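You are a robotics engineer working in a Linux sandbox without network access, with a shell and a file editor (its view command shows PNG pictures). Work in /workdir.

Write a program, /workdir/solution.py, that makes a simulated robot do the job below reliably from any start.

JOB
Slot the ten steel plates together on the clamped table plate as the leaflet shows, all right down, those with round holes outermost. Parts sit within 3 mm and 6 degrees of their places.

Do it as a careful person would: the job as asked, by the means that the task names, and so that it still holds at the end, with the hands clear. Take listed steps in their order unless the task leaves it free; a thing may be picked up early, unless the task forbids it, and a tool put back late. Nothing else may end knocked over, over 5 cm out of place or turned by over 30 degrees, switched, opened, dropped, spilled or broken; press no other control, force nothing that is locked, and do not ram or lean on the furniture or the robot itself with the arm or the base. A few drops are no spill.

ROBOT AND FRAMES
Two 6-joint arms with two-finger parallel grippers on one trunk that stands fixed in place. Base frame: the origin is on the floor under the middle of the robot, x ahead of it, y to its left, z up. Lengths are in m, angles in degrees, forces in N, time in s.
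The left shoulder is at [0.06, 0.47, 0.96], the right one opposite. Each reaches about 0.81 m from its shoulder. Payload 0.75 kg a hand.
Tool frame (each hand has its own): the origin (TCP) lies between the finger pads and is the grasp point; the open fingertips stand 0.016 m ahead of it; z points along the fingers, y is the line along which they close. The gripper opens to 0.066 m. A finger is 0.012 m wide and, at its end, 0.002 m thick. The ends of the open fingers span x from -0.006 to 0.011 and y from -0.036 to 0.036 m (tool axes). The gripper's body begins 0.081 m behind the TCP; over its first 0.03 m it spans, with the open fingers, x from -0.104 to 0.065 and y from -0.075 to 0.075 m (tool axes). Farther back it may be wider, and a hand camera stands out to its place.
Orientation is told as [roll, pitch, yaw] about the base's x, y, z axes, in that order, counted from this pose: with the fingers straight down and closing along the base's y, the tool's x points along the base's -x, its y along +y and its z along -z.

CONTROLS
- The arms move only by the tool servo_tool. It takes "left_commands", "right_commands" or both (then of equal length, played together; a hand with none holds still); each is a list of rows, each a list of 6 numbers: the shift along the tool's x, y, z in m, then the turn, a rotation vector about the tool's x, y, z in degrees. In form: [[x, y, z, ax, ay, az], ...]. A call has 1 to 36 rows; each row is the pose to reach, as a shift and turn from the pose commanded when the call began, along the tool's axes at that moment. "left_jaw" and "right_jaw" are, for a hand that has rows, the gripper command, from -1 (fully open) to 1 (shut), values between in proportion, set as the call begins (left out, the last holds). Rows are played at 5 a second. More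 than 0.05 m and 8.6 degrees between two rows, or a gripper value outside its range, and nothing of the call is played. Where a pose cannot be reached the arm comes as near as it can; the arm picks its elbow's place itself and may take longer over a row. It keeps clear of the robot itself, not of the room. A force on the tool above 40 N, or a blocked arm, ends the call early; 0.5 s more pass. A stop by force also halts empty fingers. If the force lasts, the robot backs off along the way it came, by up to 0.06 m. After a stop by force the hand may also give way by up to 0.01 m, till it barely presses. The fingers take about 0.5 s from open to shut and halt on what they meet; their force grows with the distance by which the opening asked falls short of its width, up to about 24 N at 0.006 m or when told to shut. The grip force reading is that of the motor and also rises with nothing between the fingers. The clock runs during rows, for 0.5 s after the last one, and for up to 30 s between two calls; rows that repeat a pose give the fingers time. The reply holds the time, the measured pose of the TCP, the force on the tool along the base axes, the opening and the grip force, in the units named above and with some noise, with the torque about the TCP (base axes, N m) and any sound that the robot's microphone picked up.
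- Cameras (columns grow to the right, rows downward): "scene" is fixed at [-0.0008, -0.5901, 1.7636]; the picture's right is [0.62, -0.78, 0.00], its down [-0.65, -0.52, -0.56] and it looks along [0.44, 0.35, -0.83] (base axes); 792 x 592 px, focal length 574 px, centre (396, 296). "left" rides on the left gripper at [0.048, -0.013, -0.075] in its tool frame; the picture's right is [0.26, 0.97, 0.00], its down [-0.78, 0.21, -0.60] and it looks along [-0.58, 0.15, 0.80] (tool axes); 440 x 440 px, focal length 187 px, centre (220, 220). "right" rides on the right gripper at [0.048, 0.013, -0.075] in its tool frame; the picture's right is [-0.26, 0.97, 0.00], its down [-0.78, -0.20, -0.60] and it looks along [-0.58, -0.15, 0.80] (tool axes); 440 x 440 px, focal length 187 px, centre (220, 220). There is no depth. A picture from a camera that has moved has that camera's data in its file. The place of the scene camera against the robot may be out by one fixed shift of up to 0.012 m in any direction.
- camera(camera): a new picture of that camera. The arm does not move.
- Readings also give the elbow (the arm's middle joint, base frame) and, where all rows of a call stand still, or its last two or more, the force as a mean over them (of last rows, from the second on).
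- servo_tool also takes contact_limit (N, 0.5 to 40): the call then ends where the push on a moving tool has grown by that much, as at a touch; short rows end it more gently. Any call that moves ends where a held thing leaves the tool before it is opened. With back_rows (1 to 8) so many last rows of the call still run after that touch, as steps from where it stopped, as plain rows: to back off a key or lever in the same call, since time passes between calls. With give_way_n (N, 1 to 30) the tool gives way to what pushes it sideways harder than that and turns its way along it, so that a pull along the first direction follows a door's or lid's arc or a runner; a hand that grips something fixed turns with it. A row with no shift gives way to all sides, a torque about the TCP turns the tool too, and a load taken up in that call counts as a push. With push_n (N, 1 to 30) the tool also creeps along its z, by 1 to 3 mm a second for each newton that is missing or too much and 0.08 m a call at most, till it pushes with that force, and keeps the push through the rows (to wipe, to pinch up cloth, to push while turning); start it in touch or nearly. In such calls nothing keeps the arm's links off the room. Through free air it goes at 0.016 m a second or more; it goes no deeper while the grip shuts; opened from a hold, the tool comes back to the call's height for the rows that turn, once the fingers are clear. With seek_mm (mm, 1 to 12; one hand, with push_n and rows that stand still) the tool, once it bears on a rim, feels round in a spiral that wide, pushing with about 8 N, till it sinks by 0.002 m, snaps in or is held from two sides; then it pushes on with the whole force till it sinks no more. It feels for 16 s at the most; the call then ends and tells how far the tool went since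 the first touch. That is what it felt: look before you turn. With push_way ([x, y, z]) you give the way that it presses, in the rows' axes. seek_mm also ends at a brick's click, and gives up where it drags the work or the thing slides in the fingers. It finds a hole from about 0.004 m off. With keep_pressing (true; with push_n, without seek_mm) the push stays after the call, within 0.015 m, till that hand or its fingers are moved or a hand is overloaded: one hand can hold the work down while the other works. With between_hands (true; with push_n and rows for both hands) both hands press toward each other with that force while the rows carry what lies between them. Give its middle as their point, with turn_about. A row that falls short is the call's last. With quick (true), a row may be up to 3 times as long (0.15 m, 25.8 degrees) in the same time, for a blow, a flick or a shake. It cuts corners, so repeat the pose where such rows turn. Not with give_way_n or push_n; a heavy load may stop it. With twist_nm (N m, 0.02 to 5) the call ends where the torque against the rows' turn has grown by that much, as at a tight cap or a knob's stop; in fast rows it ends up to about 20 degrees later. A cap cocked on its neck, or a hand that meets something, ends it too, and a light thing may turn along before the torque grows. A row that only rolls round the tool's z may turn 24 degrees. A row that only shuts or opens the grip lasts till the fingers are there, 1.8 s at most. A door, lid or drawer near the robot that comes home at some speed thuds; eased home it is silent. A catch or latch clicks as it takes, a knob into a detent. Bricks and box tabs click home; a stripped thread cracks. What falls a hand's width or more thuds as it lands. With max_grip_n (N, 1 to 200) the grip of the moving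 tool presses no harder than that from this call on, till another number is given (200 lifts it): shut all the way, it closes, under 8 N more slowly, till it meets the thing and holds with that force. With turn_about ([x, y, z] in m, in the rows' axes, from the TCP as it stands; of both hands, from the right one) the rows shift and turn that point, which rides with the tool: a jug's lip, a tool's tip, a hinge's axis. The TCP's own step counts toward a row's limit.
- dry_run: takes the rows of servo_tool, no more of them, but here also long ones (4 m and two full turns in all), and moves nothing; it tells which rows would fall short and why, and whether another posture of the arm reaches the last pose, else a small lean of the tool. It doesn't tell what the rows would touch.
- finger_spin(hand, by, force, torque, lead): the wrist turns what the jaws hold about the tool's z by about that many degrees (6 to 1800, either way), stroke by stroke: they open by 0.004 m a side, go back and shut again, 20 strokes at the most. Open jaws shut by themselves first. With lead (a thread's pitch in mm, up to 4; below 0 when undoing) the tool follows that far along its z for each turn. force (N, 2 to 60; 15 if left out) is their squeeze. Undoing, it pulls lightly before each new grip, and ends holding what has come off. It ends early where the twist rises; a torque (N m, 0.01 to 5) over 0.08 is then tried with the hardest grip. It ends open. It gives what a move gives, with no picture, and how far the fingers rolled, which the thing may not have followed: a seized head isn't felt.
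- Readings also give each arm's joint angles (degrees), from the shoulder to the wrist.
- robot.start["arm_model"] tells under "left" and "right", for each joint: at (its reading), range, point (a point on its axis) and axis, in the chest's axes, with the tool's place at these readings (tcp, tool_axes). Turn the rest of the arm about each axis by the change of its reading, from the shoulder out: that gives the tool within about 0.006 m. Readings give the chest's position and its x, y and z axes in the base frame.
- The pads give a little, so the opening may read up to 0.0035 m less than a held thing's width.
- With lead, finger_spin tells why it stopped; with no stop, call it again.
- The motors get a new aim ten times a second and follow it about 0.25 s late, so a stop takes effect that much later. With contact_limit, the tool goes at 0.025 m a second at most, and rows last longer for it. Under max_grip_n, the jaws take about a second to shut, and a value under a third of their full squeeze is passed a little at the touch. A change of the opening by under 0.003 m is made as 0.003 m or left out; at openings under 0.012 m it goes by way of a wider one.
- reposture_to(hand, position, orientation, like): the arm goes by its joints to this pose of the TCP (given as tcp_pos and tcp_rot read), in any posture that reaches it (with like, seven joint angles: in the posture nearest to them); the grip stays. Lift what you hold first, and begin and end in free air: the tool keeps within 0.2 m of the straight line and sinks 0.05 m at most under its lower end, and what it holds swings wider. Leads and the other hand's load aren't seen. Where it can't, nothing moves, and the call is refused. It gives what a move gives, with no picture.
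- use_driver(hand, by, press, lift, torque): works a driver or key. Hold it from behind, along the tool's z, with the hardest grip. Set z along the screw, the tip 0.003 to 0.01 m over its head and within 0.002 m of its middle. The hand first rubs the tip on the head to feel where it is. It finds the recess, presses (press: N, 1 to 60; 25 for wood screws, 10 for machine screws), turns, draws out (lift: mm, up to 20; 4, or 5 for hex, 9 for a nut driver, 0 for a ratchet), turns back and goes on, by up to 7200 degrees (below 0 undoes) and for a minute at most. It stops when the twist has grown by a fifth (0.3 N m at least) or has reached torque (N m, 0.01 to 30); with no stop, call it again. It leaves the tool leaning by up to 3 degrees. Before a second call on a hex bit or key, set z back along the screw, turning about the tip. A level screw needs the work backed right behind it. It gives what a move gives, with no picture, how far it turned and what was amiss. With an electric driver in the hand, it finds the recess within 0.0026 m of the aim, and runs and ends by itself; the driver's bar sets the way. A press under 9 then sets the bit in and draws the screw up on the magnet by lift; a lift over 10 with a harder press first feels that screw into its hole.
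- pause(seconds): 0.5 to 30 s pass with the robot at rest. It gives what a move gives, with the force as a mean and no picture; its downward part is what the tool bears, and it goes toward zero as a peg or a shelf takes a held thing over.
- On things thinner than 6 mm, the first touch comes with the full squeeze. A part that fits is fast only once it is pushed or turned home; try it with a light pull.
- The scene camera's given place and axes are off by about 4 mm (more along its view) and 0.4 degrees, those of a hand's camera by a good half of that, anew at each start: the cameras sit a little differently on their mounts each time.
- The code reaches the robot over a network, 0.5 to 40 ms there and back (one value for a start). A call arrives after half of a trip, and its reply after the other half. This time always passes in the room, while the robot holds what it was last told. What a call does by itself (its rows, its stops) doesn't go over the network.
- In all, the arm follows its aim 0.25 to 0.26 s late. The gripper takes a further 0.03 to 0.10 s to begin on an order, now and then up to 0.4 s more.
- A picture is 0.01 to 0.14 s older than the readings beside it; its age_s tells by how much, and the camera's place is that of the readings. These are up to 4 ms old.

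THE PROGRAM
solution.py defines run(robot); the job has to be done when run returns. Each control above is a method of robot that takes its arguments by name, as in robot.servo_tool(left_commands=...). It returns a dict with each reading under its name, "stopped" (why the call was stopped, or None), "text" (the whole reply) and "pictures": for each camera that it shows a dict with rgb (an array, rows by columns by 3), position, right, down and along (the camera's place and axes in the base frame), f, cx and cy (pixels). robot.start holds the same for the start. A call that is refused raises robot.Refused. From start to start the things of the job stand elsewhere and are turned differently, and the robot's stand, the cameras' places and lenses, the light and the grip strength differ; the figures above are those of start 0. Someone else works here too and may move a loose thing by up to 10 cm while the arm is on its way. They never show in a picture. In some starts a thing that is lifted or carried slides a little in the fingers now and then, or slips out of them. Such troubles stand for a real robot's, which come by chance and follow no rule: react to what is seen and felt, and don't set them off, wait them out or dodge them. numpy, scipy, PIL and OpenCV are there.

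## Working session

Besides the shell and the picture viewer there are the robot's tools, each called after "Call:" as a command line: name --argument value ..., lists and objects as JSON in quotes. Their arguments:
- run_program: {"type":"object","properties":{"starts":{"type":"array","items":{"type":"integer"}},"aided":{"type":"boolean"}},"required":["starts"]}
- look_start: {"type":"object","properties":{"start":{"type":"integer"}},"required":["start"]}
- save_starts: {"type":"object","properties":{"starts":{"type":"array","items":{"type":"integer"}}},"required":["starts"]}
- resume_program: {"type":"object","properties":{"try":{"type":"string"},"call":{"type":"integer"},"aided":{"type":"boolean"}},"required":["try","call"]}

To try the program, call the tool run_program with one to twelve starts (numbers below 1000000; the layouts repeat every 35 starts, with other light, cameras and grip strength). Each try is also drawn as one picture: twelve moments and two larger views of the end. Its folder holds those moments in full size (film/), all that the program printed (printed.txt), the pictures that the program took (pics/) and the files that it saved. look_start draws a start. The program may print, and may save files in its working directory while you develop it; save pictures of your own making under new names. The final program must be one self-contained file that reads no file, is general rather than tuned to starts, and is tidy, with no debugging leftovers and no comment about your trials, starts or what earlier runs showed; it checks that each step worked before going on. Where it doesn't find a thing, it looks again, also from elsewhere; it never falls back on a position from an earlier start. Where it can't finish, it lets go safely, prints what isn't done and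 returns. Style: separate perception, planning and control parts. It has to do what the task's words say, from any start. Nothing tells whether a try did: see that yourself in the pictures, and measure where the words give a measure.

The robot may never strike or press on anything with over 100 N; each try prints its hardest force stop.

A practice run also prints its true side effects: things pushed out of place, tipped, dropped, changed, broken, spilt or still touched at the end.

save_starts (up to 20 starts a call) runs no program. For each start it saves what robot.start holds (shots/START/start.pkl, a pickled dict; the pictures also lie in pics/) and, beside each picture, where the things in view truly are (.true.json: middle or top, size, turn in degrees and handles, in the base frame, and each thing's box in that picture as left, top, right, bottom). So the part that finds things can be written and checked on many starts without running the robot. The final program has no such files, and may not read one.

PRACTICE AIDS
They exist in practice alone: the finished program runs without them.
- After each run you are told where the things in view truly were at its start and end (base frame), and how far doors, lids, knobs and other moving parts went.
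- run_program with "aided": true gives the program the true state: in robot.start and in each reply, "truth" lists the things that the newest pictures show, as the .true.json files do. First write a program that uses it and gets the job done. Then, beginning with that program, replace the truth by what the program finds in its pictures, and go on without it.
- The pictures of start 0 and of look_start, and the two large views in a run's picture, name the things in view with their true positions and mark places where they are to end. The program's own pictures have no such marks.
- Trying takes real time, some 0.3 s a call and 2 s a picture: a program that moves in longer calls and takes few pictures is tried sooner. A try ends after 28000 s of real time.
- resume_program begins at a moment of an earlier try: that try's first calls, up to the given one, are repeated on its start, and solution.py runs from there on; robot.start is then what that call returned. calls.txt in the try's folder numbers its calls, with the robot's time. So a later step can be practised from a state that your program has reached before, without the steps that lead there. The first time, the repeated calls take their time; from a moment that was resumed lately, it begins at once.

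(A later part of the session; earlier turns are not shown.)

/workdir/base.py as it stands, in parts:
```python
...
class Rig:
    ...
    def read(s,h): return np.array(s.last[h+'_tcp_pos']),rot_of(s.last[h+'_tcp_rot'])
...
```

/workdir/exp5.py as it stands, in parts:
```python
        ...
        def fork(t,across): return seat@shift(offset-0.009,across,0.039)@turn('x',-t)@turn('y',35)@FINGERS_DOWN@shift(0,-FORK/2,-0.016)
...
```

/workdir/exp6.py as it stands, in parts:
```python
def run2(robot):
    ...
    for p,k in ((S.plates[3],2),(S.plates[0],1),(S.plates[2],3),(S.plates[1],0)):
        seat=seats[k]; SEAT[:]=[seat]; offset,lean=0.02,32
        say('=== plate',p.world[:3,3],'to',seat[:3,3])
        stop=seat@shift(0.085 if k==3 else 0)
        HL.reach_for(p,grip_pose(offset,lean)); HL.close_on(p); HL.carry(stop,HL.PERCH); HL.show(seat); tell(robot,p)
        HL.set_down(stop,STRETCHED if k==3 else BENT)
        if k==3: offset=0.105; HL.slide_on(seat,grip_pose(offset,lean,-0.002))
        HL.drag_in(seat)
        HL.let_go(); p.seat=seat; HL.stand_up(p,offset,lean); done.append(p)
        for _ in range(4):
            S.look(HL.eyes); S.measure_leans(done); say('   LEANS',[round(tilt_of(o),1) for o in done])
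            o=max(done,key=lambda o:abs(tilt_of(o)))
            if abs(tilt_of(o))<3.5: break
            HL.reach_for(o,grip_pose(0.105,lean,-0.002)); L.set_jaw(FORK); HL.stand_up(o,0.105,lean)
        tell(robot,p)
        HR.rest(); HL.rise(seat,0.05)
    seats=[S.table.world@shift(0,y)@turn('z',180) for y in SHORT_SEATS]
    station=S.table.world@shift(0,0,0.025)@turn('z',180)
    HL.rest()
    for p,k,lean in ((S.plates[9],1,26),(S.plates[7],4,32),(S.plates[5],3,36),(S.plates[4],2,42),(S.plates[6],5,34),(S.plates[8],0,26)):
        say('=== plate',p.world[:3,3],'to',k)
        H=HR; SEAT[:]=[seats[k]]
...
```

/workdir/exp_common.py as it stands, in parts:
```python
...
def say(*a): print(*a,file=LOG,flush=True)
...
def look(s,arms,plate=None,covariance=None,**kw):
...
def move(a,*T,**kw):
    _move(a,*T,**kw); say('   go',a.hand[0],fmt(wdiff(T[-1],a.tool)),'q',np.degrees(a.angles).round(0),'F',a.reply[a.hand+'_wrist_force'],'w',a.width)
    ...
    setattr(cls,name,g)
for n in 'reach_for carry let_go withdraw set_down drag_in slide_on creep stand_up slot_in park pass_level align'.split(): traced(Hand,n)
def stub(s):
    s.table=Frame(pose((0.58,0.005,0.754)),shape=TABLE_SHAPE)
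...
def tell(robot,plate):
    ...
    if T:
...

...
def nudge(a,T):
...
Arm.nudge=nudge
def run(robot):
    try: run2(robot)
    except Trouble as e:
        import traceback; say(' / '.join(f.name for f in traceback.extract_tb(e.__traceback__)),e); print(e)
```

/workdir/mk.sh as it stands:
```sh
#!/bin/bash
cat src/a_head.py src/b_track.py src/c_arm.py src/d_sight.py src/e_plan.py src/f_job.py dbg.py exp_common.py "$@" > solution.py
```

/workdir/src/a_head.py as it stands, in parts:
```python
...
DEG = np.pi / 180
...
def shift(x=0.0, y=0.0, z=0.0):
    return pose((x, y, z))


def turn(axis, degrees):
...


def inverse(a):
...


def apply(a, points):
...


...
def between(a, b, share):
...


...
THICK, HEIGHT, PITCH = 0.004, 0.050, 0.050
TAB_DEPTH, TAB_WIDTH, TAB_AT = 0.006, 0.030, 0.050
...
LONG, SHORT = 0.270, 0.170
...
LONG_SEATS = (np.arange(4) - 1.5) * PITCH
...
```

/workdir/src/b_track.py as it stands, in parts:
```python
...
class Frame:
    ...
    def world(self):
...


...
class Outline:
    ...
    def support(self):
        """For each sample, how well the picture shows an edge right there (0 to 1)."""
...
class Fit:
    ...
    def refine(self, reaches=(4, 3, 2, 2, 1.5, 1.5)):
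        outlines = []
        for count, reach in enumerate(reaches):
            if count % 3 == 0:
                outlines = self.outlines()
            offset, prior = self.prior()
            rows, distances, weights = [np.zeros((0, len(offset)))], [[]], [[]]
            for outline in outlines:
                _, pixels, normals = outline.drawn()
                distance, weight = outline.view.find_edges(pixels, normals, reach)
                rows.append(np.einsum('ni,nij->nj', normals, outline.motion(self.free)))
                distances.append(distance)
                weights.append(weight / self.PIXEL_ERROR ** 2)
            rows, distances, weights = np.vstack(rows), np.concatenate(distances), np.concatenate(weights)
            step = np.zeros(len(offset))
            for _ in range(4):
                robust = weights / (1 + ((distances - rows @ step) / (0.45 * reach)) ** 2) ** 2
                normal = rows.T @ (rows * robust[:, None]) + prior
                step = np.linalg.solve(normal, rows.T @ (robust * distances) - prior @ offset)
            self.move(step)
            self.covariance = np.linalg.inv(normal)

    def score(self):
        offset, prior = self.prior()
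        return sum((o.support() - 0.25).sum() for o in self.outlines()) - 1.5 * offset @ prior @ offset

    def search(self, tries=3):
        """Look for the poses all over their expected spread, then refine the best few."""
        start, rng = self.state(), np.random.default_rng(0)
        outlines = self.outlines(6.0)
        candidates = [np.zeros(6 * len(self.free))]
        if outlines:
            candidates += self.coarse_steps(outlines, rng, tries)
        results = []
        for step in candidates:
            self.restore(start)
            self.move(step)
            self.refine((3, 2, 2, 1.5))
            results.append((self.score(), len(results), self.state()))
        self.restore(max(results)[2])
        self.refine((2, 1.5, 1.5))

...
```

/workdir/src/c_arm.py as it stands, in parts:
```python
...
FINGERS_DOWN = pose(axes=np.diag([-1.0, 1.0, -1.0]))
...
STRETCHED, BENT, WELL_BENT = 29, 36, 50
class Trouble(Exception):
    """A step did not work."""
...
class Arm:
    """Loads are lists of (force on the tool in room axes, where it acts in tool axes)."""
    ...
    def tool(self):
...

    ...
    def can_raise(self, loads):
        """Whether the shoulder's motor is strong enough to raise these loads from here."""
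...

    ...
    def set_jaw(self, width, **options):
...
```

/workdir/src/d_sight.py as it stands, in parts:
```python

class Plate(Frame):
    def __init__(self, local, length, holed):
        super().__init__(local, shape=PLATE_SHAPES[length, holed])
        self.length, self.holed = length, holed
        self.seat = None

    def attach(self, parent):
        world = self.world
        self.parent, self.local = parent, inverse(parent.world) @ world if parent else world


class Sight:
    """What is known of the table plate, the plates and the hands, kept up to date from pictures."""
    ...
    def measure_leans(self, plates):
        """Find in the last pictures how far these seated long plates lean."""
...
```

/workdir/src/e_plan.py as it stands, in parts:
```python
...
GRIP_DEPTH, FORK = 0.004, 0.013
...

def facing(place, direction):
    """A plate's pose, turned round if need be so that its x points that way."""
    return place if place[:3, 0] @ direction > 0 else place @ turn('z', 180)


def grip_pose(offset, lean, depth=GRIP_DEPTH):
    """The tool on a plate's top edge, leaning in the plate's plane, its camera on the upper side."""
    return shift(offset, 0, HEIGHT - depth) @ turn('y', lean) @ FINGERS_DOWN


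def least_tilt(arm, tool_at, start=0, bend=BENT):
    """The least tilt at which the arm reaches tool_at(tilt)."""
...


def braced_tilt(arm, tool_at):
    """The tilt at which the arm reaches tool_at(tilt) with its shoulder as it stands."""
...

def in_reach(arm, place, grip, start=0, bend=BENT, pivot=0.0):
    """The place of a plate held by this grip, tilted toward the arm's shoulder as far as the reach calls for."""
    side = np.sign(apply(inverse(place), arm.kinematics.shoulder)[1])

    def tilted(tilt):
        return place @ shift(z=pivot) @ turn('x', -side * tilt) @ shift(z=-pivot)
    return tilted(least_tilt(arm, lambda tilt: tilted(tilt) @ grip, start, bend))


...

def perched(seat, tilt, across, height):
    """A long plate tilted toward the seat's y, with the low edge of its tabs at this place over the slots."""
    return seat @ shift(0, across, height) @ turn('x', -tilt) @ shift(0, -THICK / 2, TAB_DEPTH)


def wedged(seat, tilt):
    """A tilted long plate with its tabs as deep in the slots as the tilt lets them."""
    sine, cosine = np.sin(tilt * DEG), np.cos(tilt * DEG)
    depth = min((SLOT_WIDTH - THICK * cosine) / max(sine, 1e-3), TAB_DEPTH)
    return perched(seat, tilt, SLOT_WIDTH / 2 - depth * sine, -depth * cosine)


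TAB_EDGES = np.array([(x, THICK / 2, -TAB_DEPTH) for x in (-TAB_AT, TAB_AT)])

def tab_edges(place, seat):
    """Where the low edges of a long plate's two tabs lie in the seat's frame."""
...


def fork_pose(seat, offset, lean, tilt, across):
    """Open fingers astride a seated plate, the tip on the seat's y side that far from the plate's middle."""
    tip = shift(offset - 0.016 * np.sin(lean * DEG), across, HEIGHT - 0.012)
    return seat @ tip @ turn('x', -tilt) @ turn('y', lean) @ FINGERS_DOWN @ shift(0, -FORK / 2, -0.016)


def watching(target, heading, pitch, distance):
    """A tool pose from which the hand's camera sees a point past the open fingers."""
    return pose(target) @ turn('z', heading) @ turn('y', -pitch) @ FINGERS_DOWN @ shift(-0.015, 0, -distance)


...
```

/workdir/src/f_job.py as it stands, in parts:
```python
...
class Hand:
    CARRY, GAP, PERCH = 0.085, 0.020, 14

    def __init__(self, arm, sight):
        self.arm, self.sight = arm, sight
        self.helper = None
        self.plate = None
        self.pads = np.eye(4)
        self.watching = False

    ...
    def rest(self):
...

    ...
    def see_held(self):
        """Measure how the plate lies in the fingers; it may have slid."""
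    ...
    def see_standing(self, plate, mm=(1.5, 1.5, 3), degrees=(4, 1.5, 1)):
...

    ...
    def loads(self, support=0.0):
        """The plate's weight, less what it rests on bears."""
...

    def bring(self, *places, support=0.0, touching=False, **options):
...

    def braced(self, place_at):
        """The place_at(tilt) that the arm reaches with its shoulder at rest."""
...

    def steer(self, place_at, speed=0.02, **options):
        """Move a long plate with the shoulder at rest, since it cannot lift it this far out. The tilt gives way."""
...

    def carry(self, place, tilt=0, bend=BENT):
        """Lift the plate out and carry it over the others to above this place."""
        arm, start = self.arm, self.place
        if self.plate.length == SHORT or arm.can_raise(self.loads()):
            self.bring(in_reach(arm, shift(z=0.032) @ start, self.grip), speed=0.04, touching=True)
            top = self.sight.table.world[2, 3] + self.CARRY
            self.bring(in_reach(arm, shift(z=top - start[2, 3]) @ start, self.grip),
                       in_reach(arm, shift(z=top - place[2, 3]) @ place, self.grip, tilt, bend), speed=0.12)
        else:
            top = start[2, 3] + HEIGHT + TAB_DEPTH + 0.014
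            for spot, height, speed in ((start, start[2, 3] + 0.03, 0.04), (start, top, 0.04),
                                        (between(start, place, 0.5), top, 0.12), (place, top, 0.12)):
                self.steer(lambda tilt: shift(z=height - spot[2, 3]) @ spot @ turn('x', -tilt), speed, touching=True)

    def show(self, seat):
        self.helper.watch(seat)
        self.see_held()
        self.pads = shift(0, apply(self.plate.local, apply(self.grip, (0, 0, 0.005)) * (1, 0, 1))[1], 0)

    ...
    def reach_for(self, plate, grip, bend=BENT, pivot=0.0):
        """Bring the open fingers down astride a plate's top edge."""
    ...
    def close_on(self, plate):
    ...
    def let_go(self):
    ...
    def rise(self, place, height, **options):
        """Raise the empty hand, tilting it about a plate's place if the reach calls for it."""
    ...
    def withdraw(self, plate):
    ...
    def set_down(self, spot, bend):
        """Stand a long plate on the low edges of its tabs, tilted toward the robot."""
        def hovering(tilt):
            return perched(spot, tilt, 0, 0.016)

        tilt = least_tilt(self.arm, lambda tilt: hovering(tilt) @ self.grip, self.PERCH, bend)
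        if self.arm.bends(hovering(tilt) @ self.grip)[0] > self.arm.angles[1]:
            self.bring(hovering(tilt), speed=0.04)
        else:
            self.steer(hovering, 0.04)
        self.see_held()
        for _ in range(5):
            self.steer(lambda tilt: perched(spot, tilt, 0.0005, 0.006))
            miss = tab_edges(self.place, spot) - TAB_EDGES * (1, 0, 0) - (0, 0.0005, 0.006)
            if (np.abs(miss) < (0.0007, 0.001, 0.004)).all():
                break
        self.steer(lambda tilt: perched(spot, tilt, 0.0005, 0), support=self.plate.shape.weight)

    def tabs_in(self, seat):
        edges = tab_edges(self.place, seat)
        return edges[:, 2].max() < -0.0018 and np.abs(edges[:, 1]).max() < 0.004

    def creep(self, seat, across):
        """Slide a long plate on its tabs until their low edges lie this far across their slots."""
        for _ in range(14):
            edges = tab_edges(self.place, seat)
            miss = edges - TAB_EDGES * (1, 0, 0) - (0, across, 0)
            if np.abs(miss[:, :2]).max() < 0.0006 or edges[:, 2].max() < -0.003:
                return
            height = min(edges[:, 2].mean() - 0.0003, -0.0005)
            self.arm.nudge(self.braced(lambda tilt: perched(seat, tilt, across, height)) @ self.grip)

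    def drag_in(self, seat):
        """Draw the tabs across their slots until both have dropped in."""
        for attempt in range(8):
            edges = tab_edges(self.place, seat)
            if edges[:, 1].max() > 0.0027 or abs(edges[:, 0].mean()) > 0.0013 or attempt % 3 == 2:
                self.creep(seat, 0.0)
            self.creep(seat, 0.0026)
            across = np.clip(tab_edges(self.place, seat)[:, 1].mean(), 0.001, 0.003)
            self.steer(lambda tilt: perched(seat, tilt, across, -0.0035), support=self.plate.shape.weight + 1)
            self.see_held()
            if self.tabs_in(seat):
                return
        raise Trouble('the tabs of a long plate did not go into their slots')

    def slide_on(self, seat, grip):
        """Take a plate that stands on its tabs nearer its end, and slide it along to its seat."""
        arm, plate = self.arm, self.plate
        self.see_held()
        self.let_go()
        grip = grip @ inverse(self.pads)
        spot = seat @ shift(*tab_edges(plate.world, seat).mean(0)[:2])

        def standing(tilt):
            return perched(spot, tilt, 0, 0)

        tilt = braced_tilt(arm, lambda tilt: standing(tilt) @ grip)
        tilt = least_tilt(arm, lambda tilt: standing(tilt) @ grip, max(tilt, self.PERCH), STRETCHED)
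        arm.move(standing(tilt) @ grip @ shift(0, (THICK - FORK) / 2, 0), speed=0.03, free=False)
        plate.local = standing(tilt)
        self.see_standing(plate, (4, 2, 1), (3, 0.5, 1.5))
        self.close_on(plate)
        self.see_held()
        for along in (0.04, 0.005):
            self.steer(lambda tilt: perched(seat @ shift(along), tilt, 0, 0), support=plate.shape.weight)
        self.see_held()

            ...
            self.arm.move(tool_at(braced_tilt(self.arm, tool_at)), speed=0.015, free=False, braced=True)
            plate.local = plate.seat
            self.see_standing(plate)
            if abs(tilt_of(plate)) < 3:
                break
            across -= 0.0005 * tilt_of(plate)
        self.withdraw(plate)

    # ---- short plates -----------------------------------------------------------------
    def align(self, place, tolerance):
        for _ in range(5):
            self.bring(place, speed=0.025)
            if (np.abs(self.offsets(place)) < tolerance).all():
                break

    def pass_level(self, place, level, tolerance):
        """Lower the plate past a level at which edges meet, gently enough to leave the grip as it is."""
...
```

```bash
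cd /workdir; cp -r src src_v13; python3 - <<'E'
import re
def sub(f,a,b,n=1):
    s=open(f).read(); assert s.count(a)>=1,(f,a); open(f,'w').write(s.replace(a,b) if n==0 else s.replace(a,b,n))
# score with fixed weights per outline
sub('src/b_track.py','''    def score(self):
        offset, prior = self.prior()
        return sum((o.support() - 0.25).sum() for o in self.outlines()) - 1.5 * offset @ prior @ offset
''','''    def score(self, sizes):
        """How well the views show the parts; no view counts for more than the given number of samples."""
        offset, prior = self.prior()
        outlines = self.outlines()
        seen = [np.concatenate([[]] + [o.support() - 0.25 for o in outlines if o.view is view]) for view in self.views]
        return sum(s.sum() * min(size / max(len(s), 1), 1) for s, size in zip(seen, sizes)) - 1.5 * offset @ prior @ offset
''')
sub('src/b_track.py','''        outlines = self.outlines(6.0)
''','''        outlines = self.outlines()
        sizes = [sum(len(o) for o in outlines if o.view is view) + 20 for view in self.views]
        outlines = self.outlines(6.0)
''')
sub('src/b_track.py','results.append((self.score(), len','results.append((self.score(sizes), len')
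f='src/e_plan.py'
s=open(f).read()
a=s.index('def facing('); b=s.index('def grip_pose(')
s=s[:a]+s[b:]
a=s.index('def in_reach('); b=s.index('def perched(')
s=s[:a]+'''def tilting(arm, place, pivot=0.0):
    """A function that gives a plate's place tilted toward the arm's shoulder, about a line at the pivot's height."""
    side = np.sign(apply(inverse(place), arm.kinematics.shoulder)[1])
    return lambda tilt: place @ shift(z=pivot) @ turn('x', -side * tilt) @ shift(z=-pivot)


def in_reach(arm, place, grip, start=0, bend=BENT, pivot=0.0):
    """The place of a plate held by this grip, tilted as far as the reach calls for."""
    tilted = tilting(arm, place, pivot)
    return tilted(least_tilt(arm, lambda tilt: tilted(tilt) @ grip, start, bend))


def tilt_of(place):
    return np.arcsin(-place[2, 1]) / DEG


'''+s[b:]
a=s.index('def wedged('); b=s.index('TAB_EDGES = ')
s=s[:a]+s[b:]
s=s.replace('''def fork_pose(seat, offset, lean, tilt, across):
    """Open fingers astride a seated plate, the tip on the seat's y side that far from the plate's middle."""
    tip = shift(offset - 0.016 * np.sin(lean * DEG), across, HEIGHT - 0.012)
    return seat @ tip @ turn('x', -tilt) @ turn('y', lean) @ FINGERS_DOWN @ shift(0, -FORK / 2, -0.016)
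''','''def stood_up(place, seat):
    """A long plate that rests tilted on the table plate, turned upright about the low edges of its tabs."""
    edges = tab_edges(place, seat)
    heading = np.arctan2(*(edges[1] - edges[0])[1::-1]) / DEG
    return perched(seat @ shift(*edges.mean(0)[:2]) @ turn('z', heading), 0, 0, 0)


def fork_pose(place, offset, lean, tilt, across, width):
    """Open fingers astride an upright plate, the tip on its y side that far from the plate's middle."""
    tip = shift(offset - 0.016 * np.sin(lean * DEG), across, HEIGHT - 0.012)
    return place @ tip @ turn('x', -tilt) @ turn('y', lean) @ FINGERS_DOWN @ shift(0, -width / 2, -0.016)
''')
open(f,'w').write(s)
f='src/f_job.py'
s=open(f).read()
a=s.index('    def carry('); b=s.index('    def show(')
s=s[:a]+'''    def carry(self, place, tilt=0, bend=BENT, rubbing=False):
        """Lift the plate out and carry it over the others to above this place."""
        arm, start = self.arm, self.place
        strong = self.plate.length == SHORT or arm.can_raise(self.loads())
        top = self.sight.table.world[2, 3] + self.CARRY if strong else start[2, 3] + HEIGHT + TAB_DEPTH + 0.014

        def raised(spot, height):
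            return shift(z=height - spot[2, 3]) @ spot

        way = [raised(start, start[2, 3] + 0.032), raised(start, top)]
        if strong and not rubbing:
            self.bring(in_reach(arm, way[0], self.grip), speed=0.04, touching=True)
            self.bring(in_reach(arm, way[1], self.grip), speed=0.1)
        else:
            for spot in way:
                self.steer(tilting(arm, spot, rubbing * HEIGHT / 2), 0.04, touching=True)
        if strong:
            self.bring(in_reach(arm, raised(place, top), self.grip, tilt, bend), speed=0.12)
        else:
            for spot in (between(start, place, 0.5), place):
                self.steer(tilting(arm, raised(spot, top)), 0.12, touching=True)

'''+s[b:]
a=s.index('        for _ in range(5):\n            self.steer(lambda tilt: perched(spot, tilt, 0.0005, 0.006))'); b=s.index('    def tabs_in(')
s=s[:a]+'''        self.steer(lambda tilt: perched(spot, tilt, 0.0005, 0.006))
        self.creep(spot, 0.0005, 0.006)
        self.steer(lambda tilt: perched(spot, tilt, 0.0005, 0), support=self.plate.shape.weight)

'''+s[b:]
a=s.index('    def creep('); b=s.index('    def drag_in(')
s=s[:a]+'''    def creep(self, seat, across, height=None):
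        """Edge the tabs' low edges to this far across their slots: at a height, or sliding on what bears them."""
        for _ in range(8):
            edges = tab_edges(self.place, seat)
            level = height or edges[:, 2].mean() - 0.0001
            miss = edges - TAB_EDGES * (1, 0, 0) - (0, across, level)
            if (np.abs(miss) < (0.0006, 0.0006, 0.003)).all() or edges[:, 2].max() < -0.003:
                return
            self.arm.nudge(self.braced(lambda tilt: perched(seat, tilt, across, level)) @ self.grip)

'''+s[b:]
a=s.index('    def slide_on('); b=s.index('    # ---- short plates')
s=s[:a]+'''    def fork(self, place, offsets, lean, across, width=FORK, speed=0.015):
        """Move the open fingers astride a long plate, with the shoulder at rest."""
        def tool_at(offset, tilt):
            return fork_pose(place, offset, lean, tilt, across, width) @ inverse(self.pads)
        tools = [tool_at(offset, braced_tilt(self.arm, lambda tilt: tool_at(offset, tilt))) for offset in offsets]
        self.arm.move(*tools, speed=speed, free=False, braced=True)

    def stand_up(self, plate, upright, offset, lean):
        """Push a plate that leans between the open fingers upright; over its slots it then sinks in."""
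        across = 0.002 if tilt_of(plate.world) > 0 else 0.006
        for _ in range(5):
            self.fork(upright, [offset], lean, across)
            plate.local = upright
            self.see_standing(plate)
            if abs(tilt_of(plate.world)) < 3:
                return
            across -= 0.0005 * tilt_of(plate.world)

    def shift_grip(self, seat, old, new, lean):
        """Stand the plate upright on its tabs, pass the open fingers along it and take it near its end."""
        arm, plate = self.arm, self.plate
        self.see_held()
        self.let_go()
        self.stand_up(plate, stood_up(plate.world, seat), old, lean)
        upright = stood_up(plate.world, seat)
        arm.set_jaw(self.GAP)
        self.fork(upright, np.linspace(old, new, 4)[1:], lean, 0.0065, self.GAP, 0.03)
        self.see_standing(plate, (3, 1.5, 1), (4, 0.5, 1))
        upright, grip = stood_up(plate.world, seat), grip_pose(new, lean, -0.002) @ inverse(self.pads)

        def leaning(tilt):
            return perched(upright @ shift(0, THICK / 2, -TAB_DEPTH), tilt, 0, 0)

        place = leaning(braced_tilt(arm, lambda tilt: leaning(tilt) @ grip))
        arm.move(place @ grip, speed=0.015, free=False, braced=True)
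        plate.local = place
        self.close_on(plate)
        self.see_held()

    def slide_home(self, seat):
        for along in (0.035, 0.005):
            self.steer(lambda tilt: perched(seat @ shift(along), tilt, 0, 0), support=self.plate.shape.weight)
        self.see_held()

'''+s[b:]
open(f,'w').write(s)
sub('exp_common.py','drag_in slide_on creep','drag_in shift_grip slide_home creep')
s=open('exp_common.py').read()
s=s[:s.index('def run(robot):')]+'''class Recorder:
    def __init__(s,robot): s.robot=robot; s.start=robot.start; s.Refused=robot.Refused; s.calls=[]
    def __getattr__(s,name):
        f=getattr(s.robot,name)
        def g(**kw):
            r=f(**kw); keep={k:v for k,v in r.items() if k not in('pictures','text','truth')}
            if name=='camera': keep['pictures']={k:dict(p,rgb=cv2.imencode('.png',np.ascontiguousarray(p['rgb']))[1]) for k,p in r['pictures'].items()}
            s.calls.append((name,kw,keep))
            if r.get('stopped'): say('   STOPPED call',len(s.calls),r['text'][:400])
            return r
        return g
def run(robot):
    robot=Recorder(robot)
    try: run2(robot)
    except Exception as e:
        import traceback; say(' / '.join(f.name for f in traceback.extract_tb(e.__traceback__)),repr(e)); print(repr(e))
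        if not isinstance(e,Trouble): say(traceback.format_exc())
    pickle.dump((robot.start,robot.calls),open('replay.pkl','wb'))
'''
open('exp_common.py','w').write(s)
E
cat > exp7.py <<'E'
def run2(robot):
    L,R=Arm(robot,'left'),Arm(robot,'right'); S=Sight(robot,[L,R]); stub(S)
    HL,HR=Hand(L,S),Hand(R,S); HL.helper,HR.helper=HR,HL
    seats=[S.table.world@shift(x)@turn('z',90) for x in LONG_SEATS]
    HL.rest(); HR.rest(); done=[]
    robot.camera(camera='scene'); robot.camera(camera='left'); robot.camera(camera='right')
    for p,k in ((S.plates[3],2),(S.plates[2],3)):
        seat=seats[k]; SEAT[:]=[seat]; offset,lean=0.03 if k==3 else 0.02,32
        say('=== plate',p.world[:3,3],'to',seat[:3,3])
        stop=seat@shift(0.07 if k==3 else 0)
        HL.reach_for(p,grip_pose(offset,lean)); HL.close_on(p); HL.carry(stop,HL.PERCH); HL.show(seat); tell(robot,p)
        HL.set_down(stop,STRETCHED if k==3 else BENT)
        if k==3: HL.shift_grip(seat,offset,0.105,lean); offset=0.105; HL.slide_home(seat)
        HL.drag_in(seat)
        HL.let_go(); p.seat=seat; HL.stand_up(p,seat,offset,lean); HL.withdraw(p); done.append(p)
        for _ in range(4):
            S.look(HL.eyes); S.measure_leans(done); say('   LEANS',np.array([tilt_of(o.world) for o in done]))
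            o=max(done,key=lambda o:abs(tilt_of(o.world)))
            if abs(tilt_of(o.world))<3.5: break
            HL.reach_for(o,grip_pose(0.105,lean,-0.002)); L.set_jaw(FORK); HL.stand_up(o,o.seat,0.105,lean); HL.withdraw(o)
        tell(robot,p)
        HR.rest(); HL.rise(seat,0.05)
    HL.rest()
E
./mk.sh exp7.py; python3 -c "import solution"
```

```text
(no output)
```

Call:
run_program --starts '[3,4,7,8]' --aided true

```text
start 3: the program ran to its end; ended at 170 s after 124 calls; force stops 0; side effects: none; picture: runs/014_start3/film.png
truly, at the start (base frame, m): long holed plate middle [0.606, 0.31, 0.77], turned -90.0 degrees; long plain rib middle [0.502, 0.31, 0.77], turned -90.0 degrees; long plain rib middle [0.658, 0.31, 0.77], turned -90.0 degrees; long holed plate middle [0.554, 0.31, 0.77], turned -90.0 degrees; short holed plate middle [0.58, -0.277, 0.773], turned 0.0 degrees; short plain rib middle [0.58, -0.185, 0.773], turned 0.0 degrees; short plain rib middle [0.58, -0.231, 0.773], turned 0.0 degrees; short plain rib middle [0.58, -0.323, 0.773], turned 0.0 degrees; short plain rib middle [0.58, -0.415, 0.773], turned 0.0 degrees; short holed plate middle [0.58, -0.369, 0.773], turned 0.0 degrees; red tray middle [0.48, 0.67, 0.752], turned -90.0 degrees; burnt insulator middle [0.43, 0.93, 0.746], turned -90.0 degrees
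truly, at the end (base frame, m): long holed plate middle [0.655, 0.005, 0.776], turned -90.0 degrees; long plain rib middle [0.502, 0.31, 0.77], turned -90.0 degrees; long plain rib middle [0.605, 0.005, 0.776], turned -90.0 degrees; long holed plate middle [0.554, 0.31, 0.77], turned -90.0 degrees; short holed plate middle [0.58, -0.277, 0.773], turned 0.0 degrees; short plain rib middle [0.58, -0.185, 0.773], turned 0.0 degrees; short plain rib middle [0.58, -0.231, 0.773], turned 0.0 degrees; short plain rib middle [0.58, -0.323, 0.773], turned 0.0 degrees; short plain rib middle [0.58, -0.415, 0.773], turned 0.0 degrees; short holed plate middle [0.58, -0.369, 0.773], turned 0.0 degrees; red tray middle [0.48, 0.67, 0.752], turned -90.0 degrees; green tray middle [0.6, -0.625, 0.757], turned -90.0 degrees

start 4: the program ran to its end; ended at 113 s after 77 calls; force stops 0; side effects: none; picture: runs/014_start4/film.png
truly, at the start (base frame, m): long holed plate middle [0.606, 0.31, 0.77], turned -90.0 degrees; long plain rib middle [0.502, 0.31, 0.77], turned -90.0 degrees; long plain rib middle [0.658, 0.31, 0.77], turned -90.0 degrees; long holed plate middle [0.554, 0.31, 0.77], turned -90.0 degrees; short holed plate middle [0.58, -0.277, 0.773], turned 0.0 degrees; short plain rib middle [0.58, -0.185, 0.773], turned 0.0 degrees; short plain rib middle [0.58, -0.231, 0.773], turned 0.0 degrees; short plain rib middle [0.58, -0.323, 0.773], turned 0.0 degrees; short plain rib middle [0.58, -0.415, 0.773], turned 0.0 degrees; short holed plate middle [0.58, -0.369, 0.773], turned 0.0 degrees
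truly, at the end (base frame, m): long holed plate middle [0.687, 0.076, 0.757], turned -95.0 degrees; long plain rib middle [0.502, 0.31, 0.77], turned -90.0 degrees; long plain rib middle [0.605, 0.006, 0.776], turned -90.0 degrees; long holed plate middle [0.554, 0.31, 0.77], turned -90.0 degrees; short holed plate middle [0.58, -0.277, 0.773], turned 0.0 degrees; short plain rib middle [0.58, -0.185, 0.773], turned 0.0 degrees; short plain rib middle [0.58, -0.231, 0.773], turned 0.0 degrees; short plain rib middle [0.58, -0.323, 0.773], turned 0.0 degrees; short plain rib middle [0.58, -0.415, 0.773], turned 0.0 degrees; short holed plate middle [0.58, -0.369, 0.773], turned 0.0 degrees; table top leaflet middle [0.8, -0.045, 0.873], turned -94.0 degrees
Trouble('the left hand did not get hold of the plate')

start 7: the program ran to its end; ended at 166 s after 121 calls; force stops 0; side effects: none; picture: runs/014_start7/film.png
truly, at the start (base frame, m): long holed plate middle [0.606, 0.31, 0.77], turned -90.0 degrees; long plain rib middle [0.502, 0.31, 0.77], turned -90.0 degrees; long plain rib middle [0.658, 0.31, 0.77], turned -90.0 degrees; long holed plate middle [0.554, 0.31, 0.77], turned -90.0 degrees; short holed plate middle [0.58, -0.277, 0.773], turned 0.0 degrees; short plain rib middle [0.58, -0.185, 0.773], turned 0.0 degrees; short plain rib middle [0.58, -0.231, 0.773], turned 0.0 degrees; short plain rib middle [0.58, -0.323, 0.773], turned 0.0 degrees; short plain rib middle [0.58, -0.415, 0.773], turned 0.0 degrees; short holed plate middle [0.58, -0.369, 0.773], turned 0.0 degrees
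truly, at the end (base frame, m): long holed plate middle [0.655, 0.005, 0.776], turned -90.0 degrees; long plain rib middle [0.502, 0.31, 0.77], turned -90.0 degrees; long plain rib middle [0.605, 0.006, 0.776], turned -90.0 degrees; long holed plate middle [0.554, 0.31, 0.77], turned -90.0 degrees; short holed plate middle [0.58, -0.277, 0.773], turned 0.0 degrees; short plain rib middle [0.58, -0.185, 0.773], turned 0.0 degrees; short plain rib middle [0.58, -0.231, 0.773], turned 0.0 degrees; short plain rib middle [0.58, -0.323, 0.773], turned 0.0 degrees; short plain rib middle [0.58, -0.415, 0.773], turned 0.0 degrees; short holed plate middle [0.58, -0.369, 0.773], turned 0.0 degrees; green tray middle [0.6, -0.625, 0.757], turned -90.0 degrees; red tray middle [0.48, 0.67, 0.752], turned -90.0 degrees

start 8: the program ran to its end; ended at 150 s after 104 calls; force stops 0; side effects: none; picture: runs/014_start8/film.png
truly, at the start (base frame, m): long holed plate middle [0.606, 0.31, 0.77], turned -90.0 degrees; long plain rib middle [0.502, 0.31, 0.77], turned -90.0 degrees; long plain rib middle [0.658, 0.31, 0.77], turned -90.0 degrees; long holed plate middle [0.554, 0.31, 0.77], turned -90.0 degrees; short holed plate middle [0.58, -0.277, 0.773], turned 0.0 degrees; short plain rib middle [0.58, -0.185, 0.773], turned 0.0 degrees; short plain rib middle [0.58, -0.231, 0.773], turned 0.0 degrees; short plain rib middle [0.58, -0.323, 0.773], turned 0.0 degrees; short plain rib middle [0.58, -0.415, 0.773], turned 0.0 degrees; short holed plate middle [0.58, -0.369, 0.773], turned 0.0 degrees
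truly, at the end (base frame, m): long holed plate middle [0.655, 0.005, 0.776], turned -90.0 degrees; long plain rib middle [0.502, 0.31, 0.77], turned -90.0 degrees; long plain rib middle [0.605, 0.005, 0.776], turned -90.0 degrees; long holed plate middle [0.554, 0.31, 0.77], turned -90.0 degrees; short holed plate middle [0.58, -0.277, 0.773], turned 0.0 degrees; short plain rib middle [0.58, -0.185, 0.773], turned 0.0 degrees; short plain rib middle [0.58, -0.231, 0.773], turned 0.0 degrees; short plain rib middle [0.58, -0.323, 0.773], turned 0.0 degrees; short plain rib middle [0.58, -0.415, 0.773], turned 0.0 degrees; short holed plate middle [0.58, -0.369, 0.773], turned 0.0 degrees; red tray middle [0.48, 0.67, 0.752], turned -90.0 degrees
```

```bash
cd /workdir; awk '/=== plate/{n++} n>=2' runs/014_start4/log.txt | cut -c1-165 | tail -n +9
```

```text
   go l [-0.5  0.8 -0.7  0.2  0.3  0.4] q [ 5. 54. 61. 29. 68. 82.] F [-14.7, 0.4, 2.5] w 0.0197
> carry
   go l [-0.3  0.3 -0.5  0.5  0.4 -0.3] q [ 5. 51. 60. 28. 71. 84.] F [1.2, -0.5, -10.6] w 0.0038
   go l [ 0.7 -0.1  0.   0.  -0.1  0.1] q [ 5. 46. 58. 28. 77. 87.] F [1.3, -0.2, -9.5] w 0.0038
   go l [ 0.2 -0.5  0.9 -0.1 -0.2  0.2] q [ 29.  58.  37.  18.  55. 105.] F [-13.2, 6.7, -2.2] w 0.0038
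#10  l surprise [ 1.3  1.1 -0.4  0.2  0.1 -0.1] sup 0.55 r surprise [-1.1  1.3 -3.3  0.2  0.   0.8] sup 0.62
      plate moved [-0.3 -0.3 -0.3 -0.1  0.3 -0.2] sup [0.54 0.55] off [ 70.5  -2.1  85.3 -21.1   0.   -0.2] tabs [[-2.2, 79.0], [-2.5, 79.0]] t 2.6
   TRUTH long holed plate [0.648, 0.076, 0.86] -90.0 21 [0.833, 0.887] mine [649.13  75.53 859.81] tilt 21.1
> set_down
   go l [-0.1 -1.3  2.2 -0.2 -0.3  0.1] q [ 28.  67.  32.  20.  56. 105.] F [-6.6, 2.7, -1.0] w 0.0038
#11  l surprise [-0.1 -0.6  0.2  0.2  0.   0.1] sup 0.55 r surprise [ 0.6  0.5 -0.2  0.4 -0.2 -0.2] sup 0.62
      plate moved [ 0.8  0.1  0.2 -0.3 -0.2  0.3] sup [0.67 0.64] off [ 69.   -0.1  25.1 -17.6  -0.1   0.6] tabs [[-0.5, 18.8], [0.5, 18.7]] t 2.8
   go l [ 1.5 -1.   4.7 -0.3 -0.2  0.1] q [ 28.  66.  34.  21.  53. 103.] F [5.5, -2.6, -1.7] w 0.0038
> creep
     nudge [ 0.4 -0.4  0.6 -0.1 -0.1 -0.2] F [-1.3, 0.6, -1.0]
     nudge [ 0.5  0.   0.4  0.  -0.1 -0. ] F [-10.0, 6.0, -1.7]
   go l [ 0.4  1.4 -0.1 -0.1 -0.2  0.3] q [ 28.  66.  36.  21.  51. 102.] F [-10.3, 6.3, 4.9] w 0.0038
> shift_grip
#12  l surprise [0.2 0.  0.4 0.3 0.1 0.2] sup 0.54 r surprise [-0.2  0.1  0.1  0.  -0.   0. ] sup 0.61
      plate moved [ 0.2  0.1 -0.2 -0.  -0.2 -0. ] sup [0.63 0.5 ] off [ 71.9  -0.3   6.3 -18.9  -0.5   0.4] tabs [[-0.8, -0.3], [0.0, 0.4]] t 2.7
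> let_go
> stand_up
   go l [ 2.2 -0.6  5.2 -0.1 -0.4 -0.3] q [ 28.  66.  34.  21.  49. 100.] F [4.2, -1.8, -2.9] w 0.013
#13  l surprise [ 0.6  0.8 -0.8  0.  -0.  -0.2] sup 0.57 r surprise [ 0.1 -0.1 -0.1  0.  -0.  -0. ] sup 0.61
      plate moved [-0.1  0.6  2.   0.  -0.3 -0.7] sup [0.16 0.09] off [71.9 -1.7  8.   0.  -0.3 -0.2] tabs [[0.4, 1.8], [0.1, 2.2]] t 2.9
   go l [ 3.  -1.3  4.2  0.1 -0.9 -0. ] q [20. 66. 32. 25. 63. 97.] F [17.4, -6.7, -3.4] w 0.0198
#14  l surprise [-0.2 -1.1 -0.4 -0.4  0.5 -0.3] sup 0.56 r surprise [ 0.   0.1 -0.  -0.  -0.  -0. ] sup 0.60
      plate moved [ 0.6 -1.1 -0.3 -1.3 -0.1  0.6] sup [0.22 0.09] off [72.5 -2.8  7.7 -1.3 -0.4  0.4] tabs [[-1.3, 1.3], [-0.6, 2.0]] t 2.8
   go l [-1.9  0.7 -3.7  0.3  0.5  0.1] q [20. 66. 34. 25. 66. 99.] F [6.7, -2.5, -0.2] w 0.0198
run / run2 / g / shift_grip / close_on Trouble('the left hand did not get hold of the plate')
```

```bash
cd /workdir; for s in 3 7; do echo "--- $s"; awk '/shift_grip/{n++} n>=1' runs/014_start$s/log.txt | grep -v "^#" | cut -c1-165; done
```

```text
--- 3
> shift_grip
      plate moved [-0.1 -0.4 -0.9 -0.5 -0.5  0. ] sup [0.63 0.69] off [ 69.5   0.1   4.8 -18.3  -0.1  -0. ] tabs [[0.1, -1.6], [0.1, -1.4]] t 2.8
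> let_go
> stand_up
   go l [-0.4 -0.8  2.1  0.1 -0.  -0.3] q [27. 60. 48. 29. 37. 91.] F [1.9, -0.7, -2.0] w 0.013
      plate moved [-0.1  0.5 -1.5  8.7 -0.   0.7] sup [0.75 0.61] off [69.5 -1.4  4.5  8.7 -0.   0.7] tabs [[0.9, -1.3], [2.1, -1.1]] t 2.5
   go l [ 0.2 -0.1 -0.8  0.2  0.2 -0. ] q [27. 60. 48. 29. 38. 92.] F [-1.4, 1.0, -3.2] w 0.0127
      plate moved [-0.1  0.9 -1.8  1.5  0.   0.4] sup [0.75 0.62] off [69.5 -1.1  4.2  1.5  0.   0.4] tabs [[0.7, -1.7], [1.5, -1.7]] t 2.7
   go l [ 1.3 -1.2  4.7 -0.  -0.5 -0.3] q [19. 59. 46. 32. 53. 90.] F [-3.2, 0.1, -1.8] w 0.0198
      plate moved [ 0.3 -2.3  0.2 -3.1 -0.3  0.1] sup [0.73 0.53] off [69.8 -3.3  4.4 -1.6 -0.2  0.5] tabs [[-2.0, -1.9], [-1.0, -1.5]] t 2.7
   go l [-0.3  0.4 -4.6  0.3  0.3  0. ] q [19. 60. 47. 33. 54. 91.] F [8.4, -3.2, -0.4] w 0.0198
      plate moved [-0.2 -0.2 -1.4 -0.  -0.  -0.1] sup [0.61 0.66] off [69.5 -0.4  4.8 -8.7 -0.1  0.1] tabs [[0.6, -1.5], [0.7, -1.3]] t 2.9
> slide_home
   go l [ 2.5  5.2 -1.9  0.3  0.3  0.3] q [22. 60. 47. 31. 49. 92.] F [10.6, -0.6, 4.5] w 0.0037
   go l [ 1.3  3.3 -2.1  0.3  0.2  0.1] q [26. 60. 48. 30. 43. 94.] F [9.0, -1.3, 1.6] w 0.0037
      plate moved [-0.1 -0.5  0.3 -0.4  0.1  0.1] sup [0.63 0.71] off [  8.8  -2.2   4.7 -16.7   0.    0.2] tabs [[-2.2, -1.6], [-1.8, -1.7]] t 2.7
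> drag_in
> creep
     nudge [2.7 7.8 0.3 0.  0.9 0.4] F [-3.8, 5.7, 6.1]
     nudge [2.2 5.2 0.3 0.1 0.8 0.2] F [11.7, -1.0, 4.9]
     nudge [1.4 5.1 0.3 0.1 0.4 0.3] F [15.5, -2.9, 5.2]
     nudge [-1.7 -1.  -0.1  0.2  0.6 -0.7] F [6.4, 0.6, 3.0]
     nudge [-1.2 -0.4 -1.9  0.1  0.2 -0.5] F [17.7, -5.5, 3.2]
> creep
   go l [ 0.4  0.1 -0.4  0.3 -0.5 -0.3] q [27. 59. 50. 30. 40. 93.] F [0.1, -0.3, -3.9] w 0.0037
      plate moved [-0.  -1.3 -0.2 -0.9 -0.1  0.4] sup [0.71 0.67] off [ -0.3   0.7   1.8 -19.2  -0.2  -0. ] tabs [[0.6, -4.7], [0.7, -4.4]] t 2.5
> let_go
> stand_up
   go l [-1.5 -0.3 -2.6  0.3  0.5 -0. ] q [27. 59. 51. 31. 35. 89.] F [6.0, -2.8, 0.8] w 0.0127
      plate moved [-0.2  0.1 -1.3  1.3  0.1 -0.1] sup [0.73 0.59] off [-0.2  0.1 -1.3  1.3  0.1 -0.1] tabs [[2.4, -7.1], [2.2, -7.3]] t 2.6
> withdraw
   go l [-0.3  1.3 -3.7  0.2  0.4  0.5] q [27. 56. 50. 28. 38. 93.] F [0.5, -0.1, -5.1] w 0.0167
   LEANS [-1.5 -0. ]
   TRUTH long holed plate [0.655, 0.005, 0.776] -90.0 0 [0.748, 0.804] mine [655.   5. 776.] tilt 0.0
   go l [ 0.1 -0.8 -1.7  0.1  0.2 -0.2] q [27. 53. 46. 25. 45. 97.] F [5.0, -3.5, -4.4] w 0.0167
--- 7
> shift_grip
      plate moved [ 0.   0.  -0.3 -0.1 -0.2 -0.1] sup [0.71 0.67] off [ 71.1  -0.5   6.  -18.   -0.2  -0.3] tabs [[-0.2, -0.6], [-0.6, -0.1]] t 3.0
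> let_go
> stand_up
   go l [ 0.9 -0.5  1.2 -0.  -0.3  0.1] q [26. 66. 35. 27. 49. 94.] F [15.2, -6.7, -2.9] w 0.013
      plate moved [ 0.   0.2 -0.1  9.  -0.1  0.6] sup [0.79 0.56] off [71.1 -2.3  5.9  9.  -0.2  0.4] tabs [[0.3, 0.2], [0.9, 0.5]] t 2.8
   go l [ 0.6 -0.6  0.  -0.  -0.2 -0.1] q [26. 66. 34. 27. 50. 95.] F [8.2, -4.3, -4.2] w 0.013
      plate moved [ 0.   0.6 -0.2  3.1 -0.2  0.4] sup [0.77 0.57] off [71.1 -1.8  5.8  3.1 -0.2  0.2] tabs [[0.4, -0.3], [0.6, 0.1]] t 3.0
   go l [-0.  -0.4  0.6 -0.1 -0.1 -0.2] q [26. 66. 34. 27. 51. 96.] F [-3.2, 0.7, -3.6] w 0.013
      plate moved [ 0.   0.8 -0.2  0.2 -0.2  0.3] sup [0.77 0.58] off [71.1 -1.7  5.8  0.2 -0.2  0. ] tabs [[0.3, -0.4], [0.4, 0.0]] t 2.6
   go l [-0.5  0.2 -1.6  0.1  0.  -0.2] q [18. 66. 33. 30. 64. 93.] F [1.1, -0.7, -3.7] w 0.02
      plate moved [ 0.  -2.6 -0.2 -3.1  0.  -0. ] sup [0.78 0.48] off [71.1 -4.2  5.6 -2.9 -0.2  0. ] tabs [[-2.6, -0.7], [-2.5, -0.3]] t 2.6
   go l [ 0.9  0.2  0.3 -0.2 -0.2 -0.1] q [18. 67. 32. 31. 66. 94.] F [9.5, -3.7, -3.4] w 0.02
      plate moved [ 1.1  0.6 -0.1 -0.1 -0.4 -0.4] sup [0.7  0.65] off [72.2 -4.2  6.3 -9.2 -0.5 -0.4] tabs [[-2.8, -0.5], [-3.5, 0.5]] t 2.8
> slide_home
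   go l [ 2.6  5.7 -0.9  0.3  0.   0.4] q [21. 66. 33. 30. 62. 97.] F [13.0, -1.8, 3.9] w 0.0036
   go l [-0.3  2.5 -0.3  0.5  0.5  0.2] q [25. 67. 33. 28. 57. 98.] F [-8.3, 5.0, 1.9] w 0.0036
      plate moved [-0.2 -0.6  0.8 -0.3  0.4  0.2] sup [0.68 0.69] off [  7.5  -0.2   5.7 -14.8  -0.1   0.2] tabs [[-0.1, -0.6], [0.4, -0.5]] t 2.7
> drag_in
> creep
     nudge [ 0.8  4.9  0.2 -0.1  0.5 -0.1] F [4.8, 0.1, 3.1]
     nudge [ 0.9  2.8 -0.2 -0.2 -0.1  0.1] F [18.4, -5.3, 6.9]
     nudge [1.1 2.  0.2 0.  0.2 0.3] F [-13.7, 9.1, 5.0]
     nudge [-1.6 -0.9 -0.7  0.2  0.2 -0.1] F [5.2, 0.7, 3.0]
     nudge [-1.5 -0.9  0.7  0.2  0.2 -0.1] F [-10.0, 7.9, 1.4]
     nudge [-0.9 -0.8  0.5  0.2  0.  -0.5] F [6.1, 0.6, 2.0]
     nudge [ 0.3 -0.4 -0.5 -0.3 -0.1  0.1] F [9.4, -0.7, 8.4]
     nudge [-0.5 -0.1 -2.2  0.   0.2  0. ] F [-6.1, 5.0, 1.4]
> creep
   go l [ 0.  -0.1  0.1  0.4  0.  -0.1] q [25. 67. 34. 27. 56. 98.] F [-7.9, 4.4, -4.6] w 0.0036
      plate moved [-0.  -0.5  0.  -0.2  0.   0.2] sup [0.68 0.68] off [  0.1   0.7   2.4 -16.3  -0.3  -0. ] tabs [[0.9, -4.2], [1.0, -3.7]] t 2.8
> let_go
> stand_up
   go l [ 0.7 -0.1  2.5 -0.2 -0.1  0.2] q [25. 66. 35. 27. 50. 95.] F [8.7, -3.6, 2.8] w 0.0138
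      plate moved [ 0.  -0.1  0.1  2.6  0.   0. ] sup [0.77 0.58] off [ 0.  -0.1  0.1  2.6  0.   0. ] tabs [[2.2, -5.8], [2.2, -5.8]] t 2.5
> withdraw
   go l [-0.7 -0.1 -1.  -0.1  0.4 -0.2] q [25. 64. 33. 26. 54. 97.] F [-3.1, 0.4, -6.1] w 0.0166
   LEANS [-0. -0.]
   TRUTH long holed plate [0.655, 0.005, 0.776] -90.0 0 [0.748, 0.804] mine [655.   5. 776.] tilt 0.0
   go l [-0.1  0.8  0.6  0.  -0.1 -0.2] q [ 25.  60.  30.  24.  60. 100.] F [-3.1, 1.6, -5.4] w 0.0166
```

```bash
cd /workdir; python3 - <<'E'
f='src/e_plan.py'
s=open(f).read()
a=s.index('def stood_up('); b=s.index('def watching(')
s=s[:a]+'''def footing(place, seat):
    """The line on the table plate on which a tilted long plate rests."""
    edges = tab_edges(place, seat)
    run = edges[1] - edges[0]
    return seat @ shift(*edges.mean(0)[:2]) @ turn('z', np.arctan2(run[1], run[0]) / DEG)


def fork_tip(place, offset, lean, across, depth):
    """The place for the tip of the finger on a plate's y side, that far from the plate's middle and below its top."""
    return place @ shift(offset - 0.016 * np.sin(lean * DEG), across, HEIGHT - depth)


def fork_pose(tip, lean, tilt):
    return tip @ turn('x', -tilt) @ turn('y', lean) @ FINGERS_DOWN @ shift(0, -FORK / 2, -0.016)


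'''+s[b:]
open(f,'w').write(s)
f='src/f_job.py'
s=open(f).read()
a=s.index('    def fork('); b=s.index('    def slide_home(')
s=s[:a]+'''    def fork(self, tips, lean, speed=0.015):
        """Move the open fingers astride a long plate, with the shoulder at rest."""
        arm, back = self.arm, inverse(self.pads)
        tools = [fork_pose(tip, lean, braced_tilt(arm, lambda tilt: fork_pose(tip, lean, tilt) @ back)) @ back
                 for tip in tips]
        arm.move(*tools, speed=speed, free=False, braced=True)
        for _ in range(4):
            if abs(arm.tool[2, 3] - tools[-1][2, 3]) > 0.0025:
                arm.nudge(tools[-1])

    def stand_up(self, plate, offset, lean):
        """Push a plate that leans in its slots upright with the open fingers, so that it sinks in."""
        across = 0.002 if tilt_of(plate.world) > 0 else 0.006
        for _ in range(5):
            self.fork([fork_tip(plate.seat, offset, lean, across, 0.013)], lean)
            plate.local = plate.seat
            self.see_standing(plate)
            if abs(tilt_of(plate.world)) < 3:
                break
            across -= 0.0005 * tilt_of(plate.world)
        self.withdraw(plate)

    def shift_grip(self, seat, old, new, lean):
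        """Let the plate lean lightly on one finger, which glides along it like a ski, and take it near its end."""
        arm, plate = self.arm, self.plate
        self.see_held()
        self.let_go()
        for offsets in ([old], np.linspace(old, new, 4)[1:]):
            plate.local = perched(footing(plate.world, seat), self.PROPPED, 0, 0)
            self.fork([fork_tip(plate.world, offset, lean, THICK / 2, 0.016) @ turn('z', 9) for offset in offsets],
                      lean, 0.02)
            if self.see_standing(plate, (3, 1.5, 1), (3, 0.5, 1)) < SEEN:
                raise Trouble('a long plate got away from the fingers')
        spot, grip = footing(plate.world, seat), grip_pose(new, lean, 0) @ inverse(self.pads)
        plate.local = perched(spot, braced_tilt(arm, lambda tilt: perched(spot, tilt, 0, 0) @ grip), 0, 0)
        arm.move(plate.world @ grip @ shift(0, -0.002, 0), speed=0.015, free=False, braced=True)
        self.close_on(plate)
        self.see_held()

'''+s[b:]
s=s.replace("CARRY, GAP, PERCH = 0.085, 0.020, 14","CARRY, GAP = 0.085, 0.020\n    PERCH, PROPPED = 14, 9")
s=s.replace("> 0.4:","> SEEN:").replace("< 0.4:","< SEEN:")
open(f,'w').write(s)
f='src/d_sight.py'
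s=open(f).read()
s=s.replace("\n\nclass Plate(Frame):","\n\nSEEN = 0.36\n\n\nclass Plate(Frame):",1)
open(f,'w').write(s)
s=open('exp7.py').read()
s=s.replace("HL.stand_up(p,seat,offset,lean); HL.withdraw(p)","HL.stand_up(p,offset,lean)").replace("HL.stand_up(o,o.seat,0.105,lean); HL.withdraw(o)","HL.stand_up(o,0.105,lean)")
open('exp7.py','w').write(s)
E
./mk.sh exp7.py; python3 -c "import solution"
```

```text
(no output)
```

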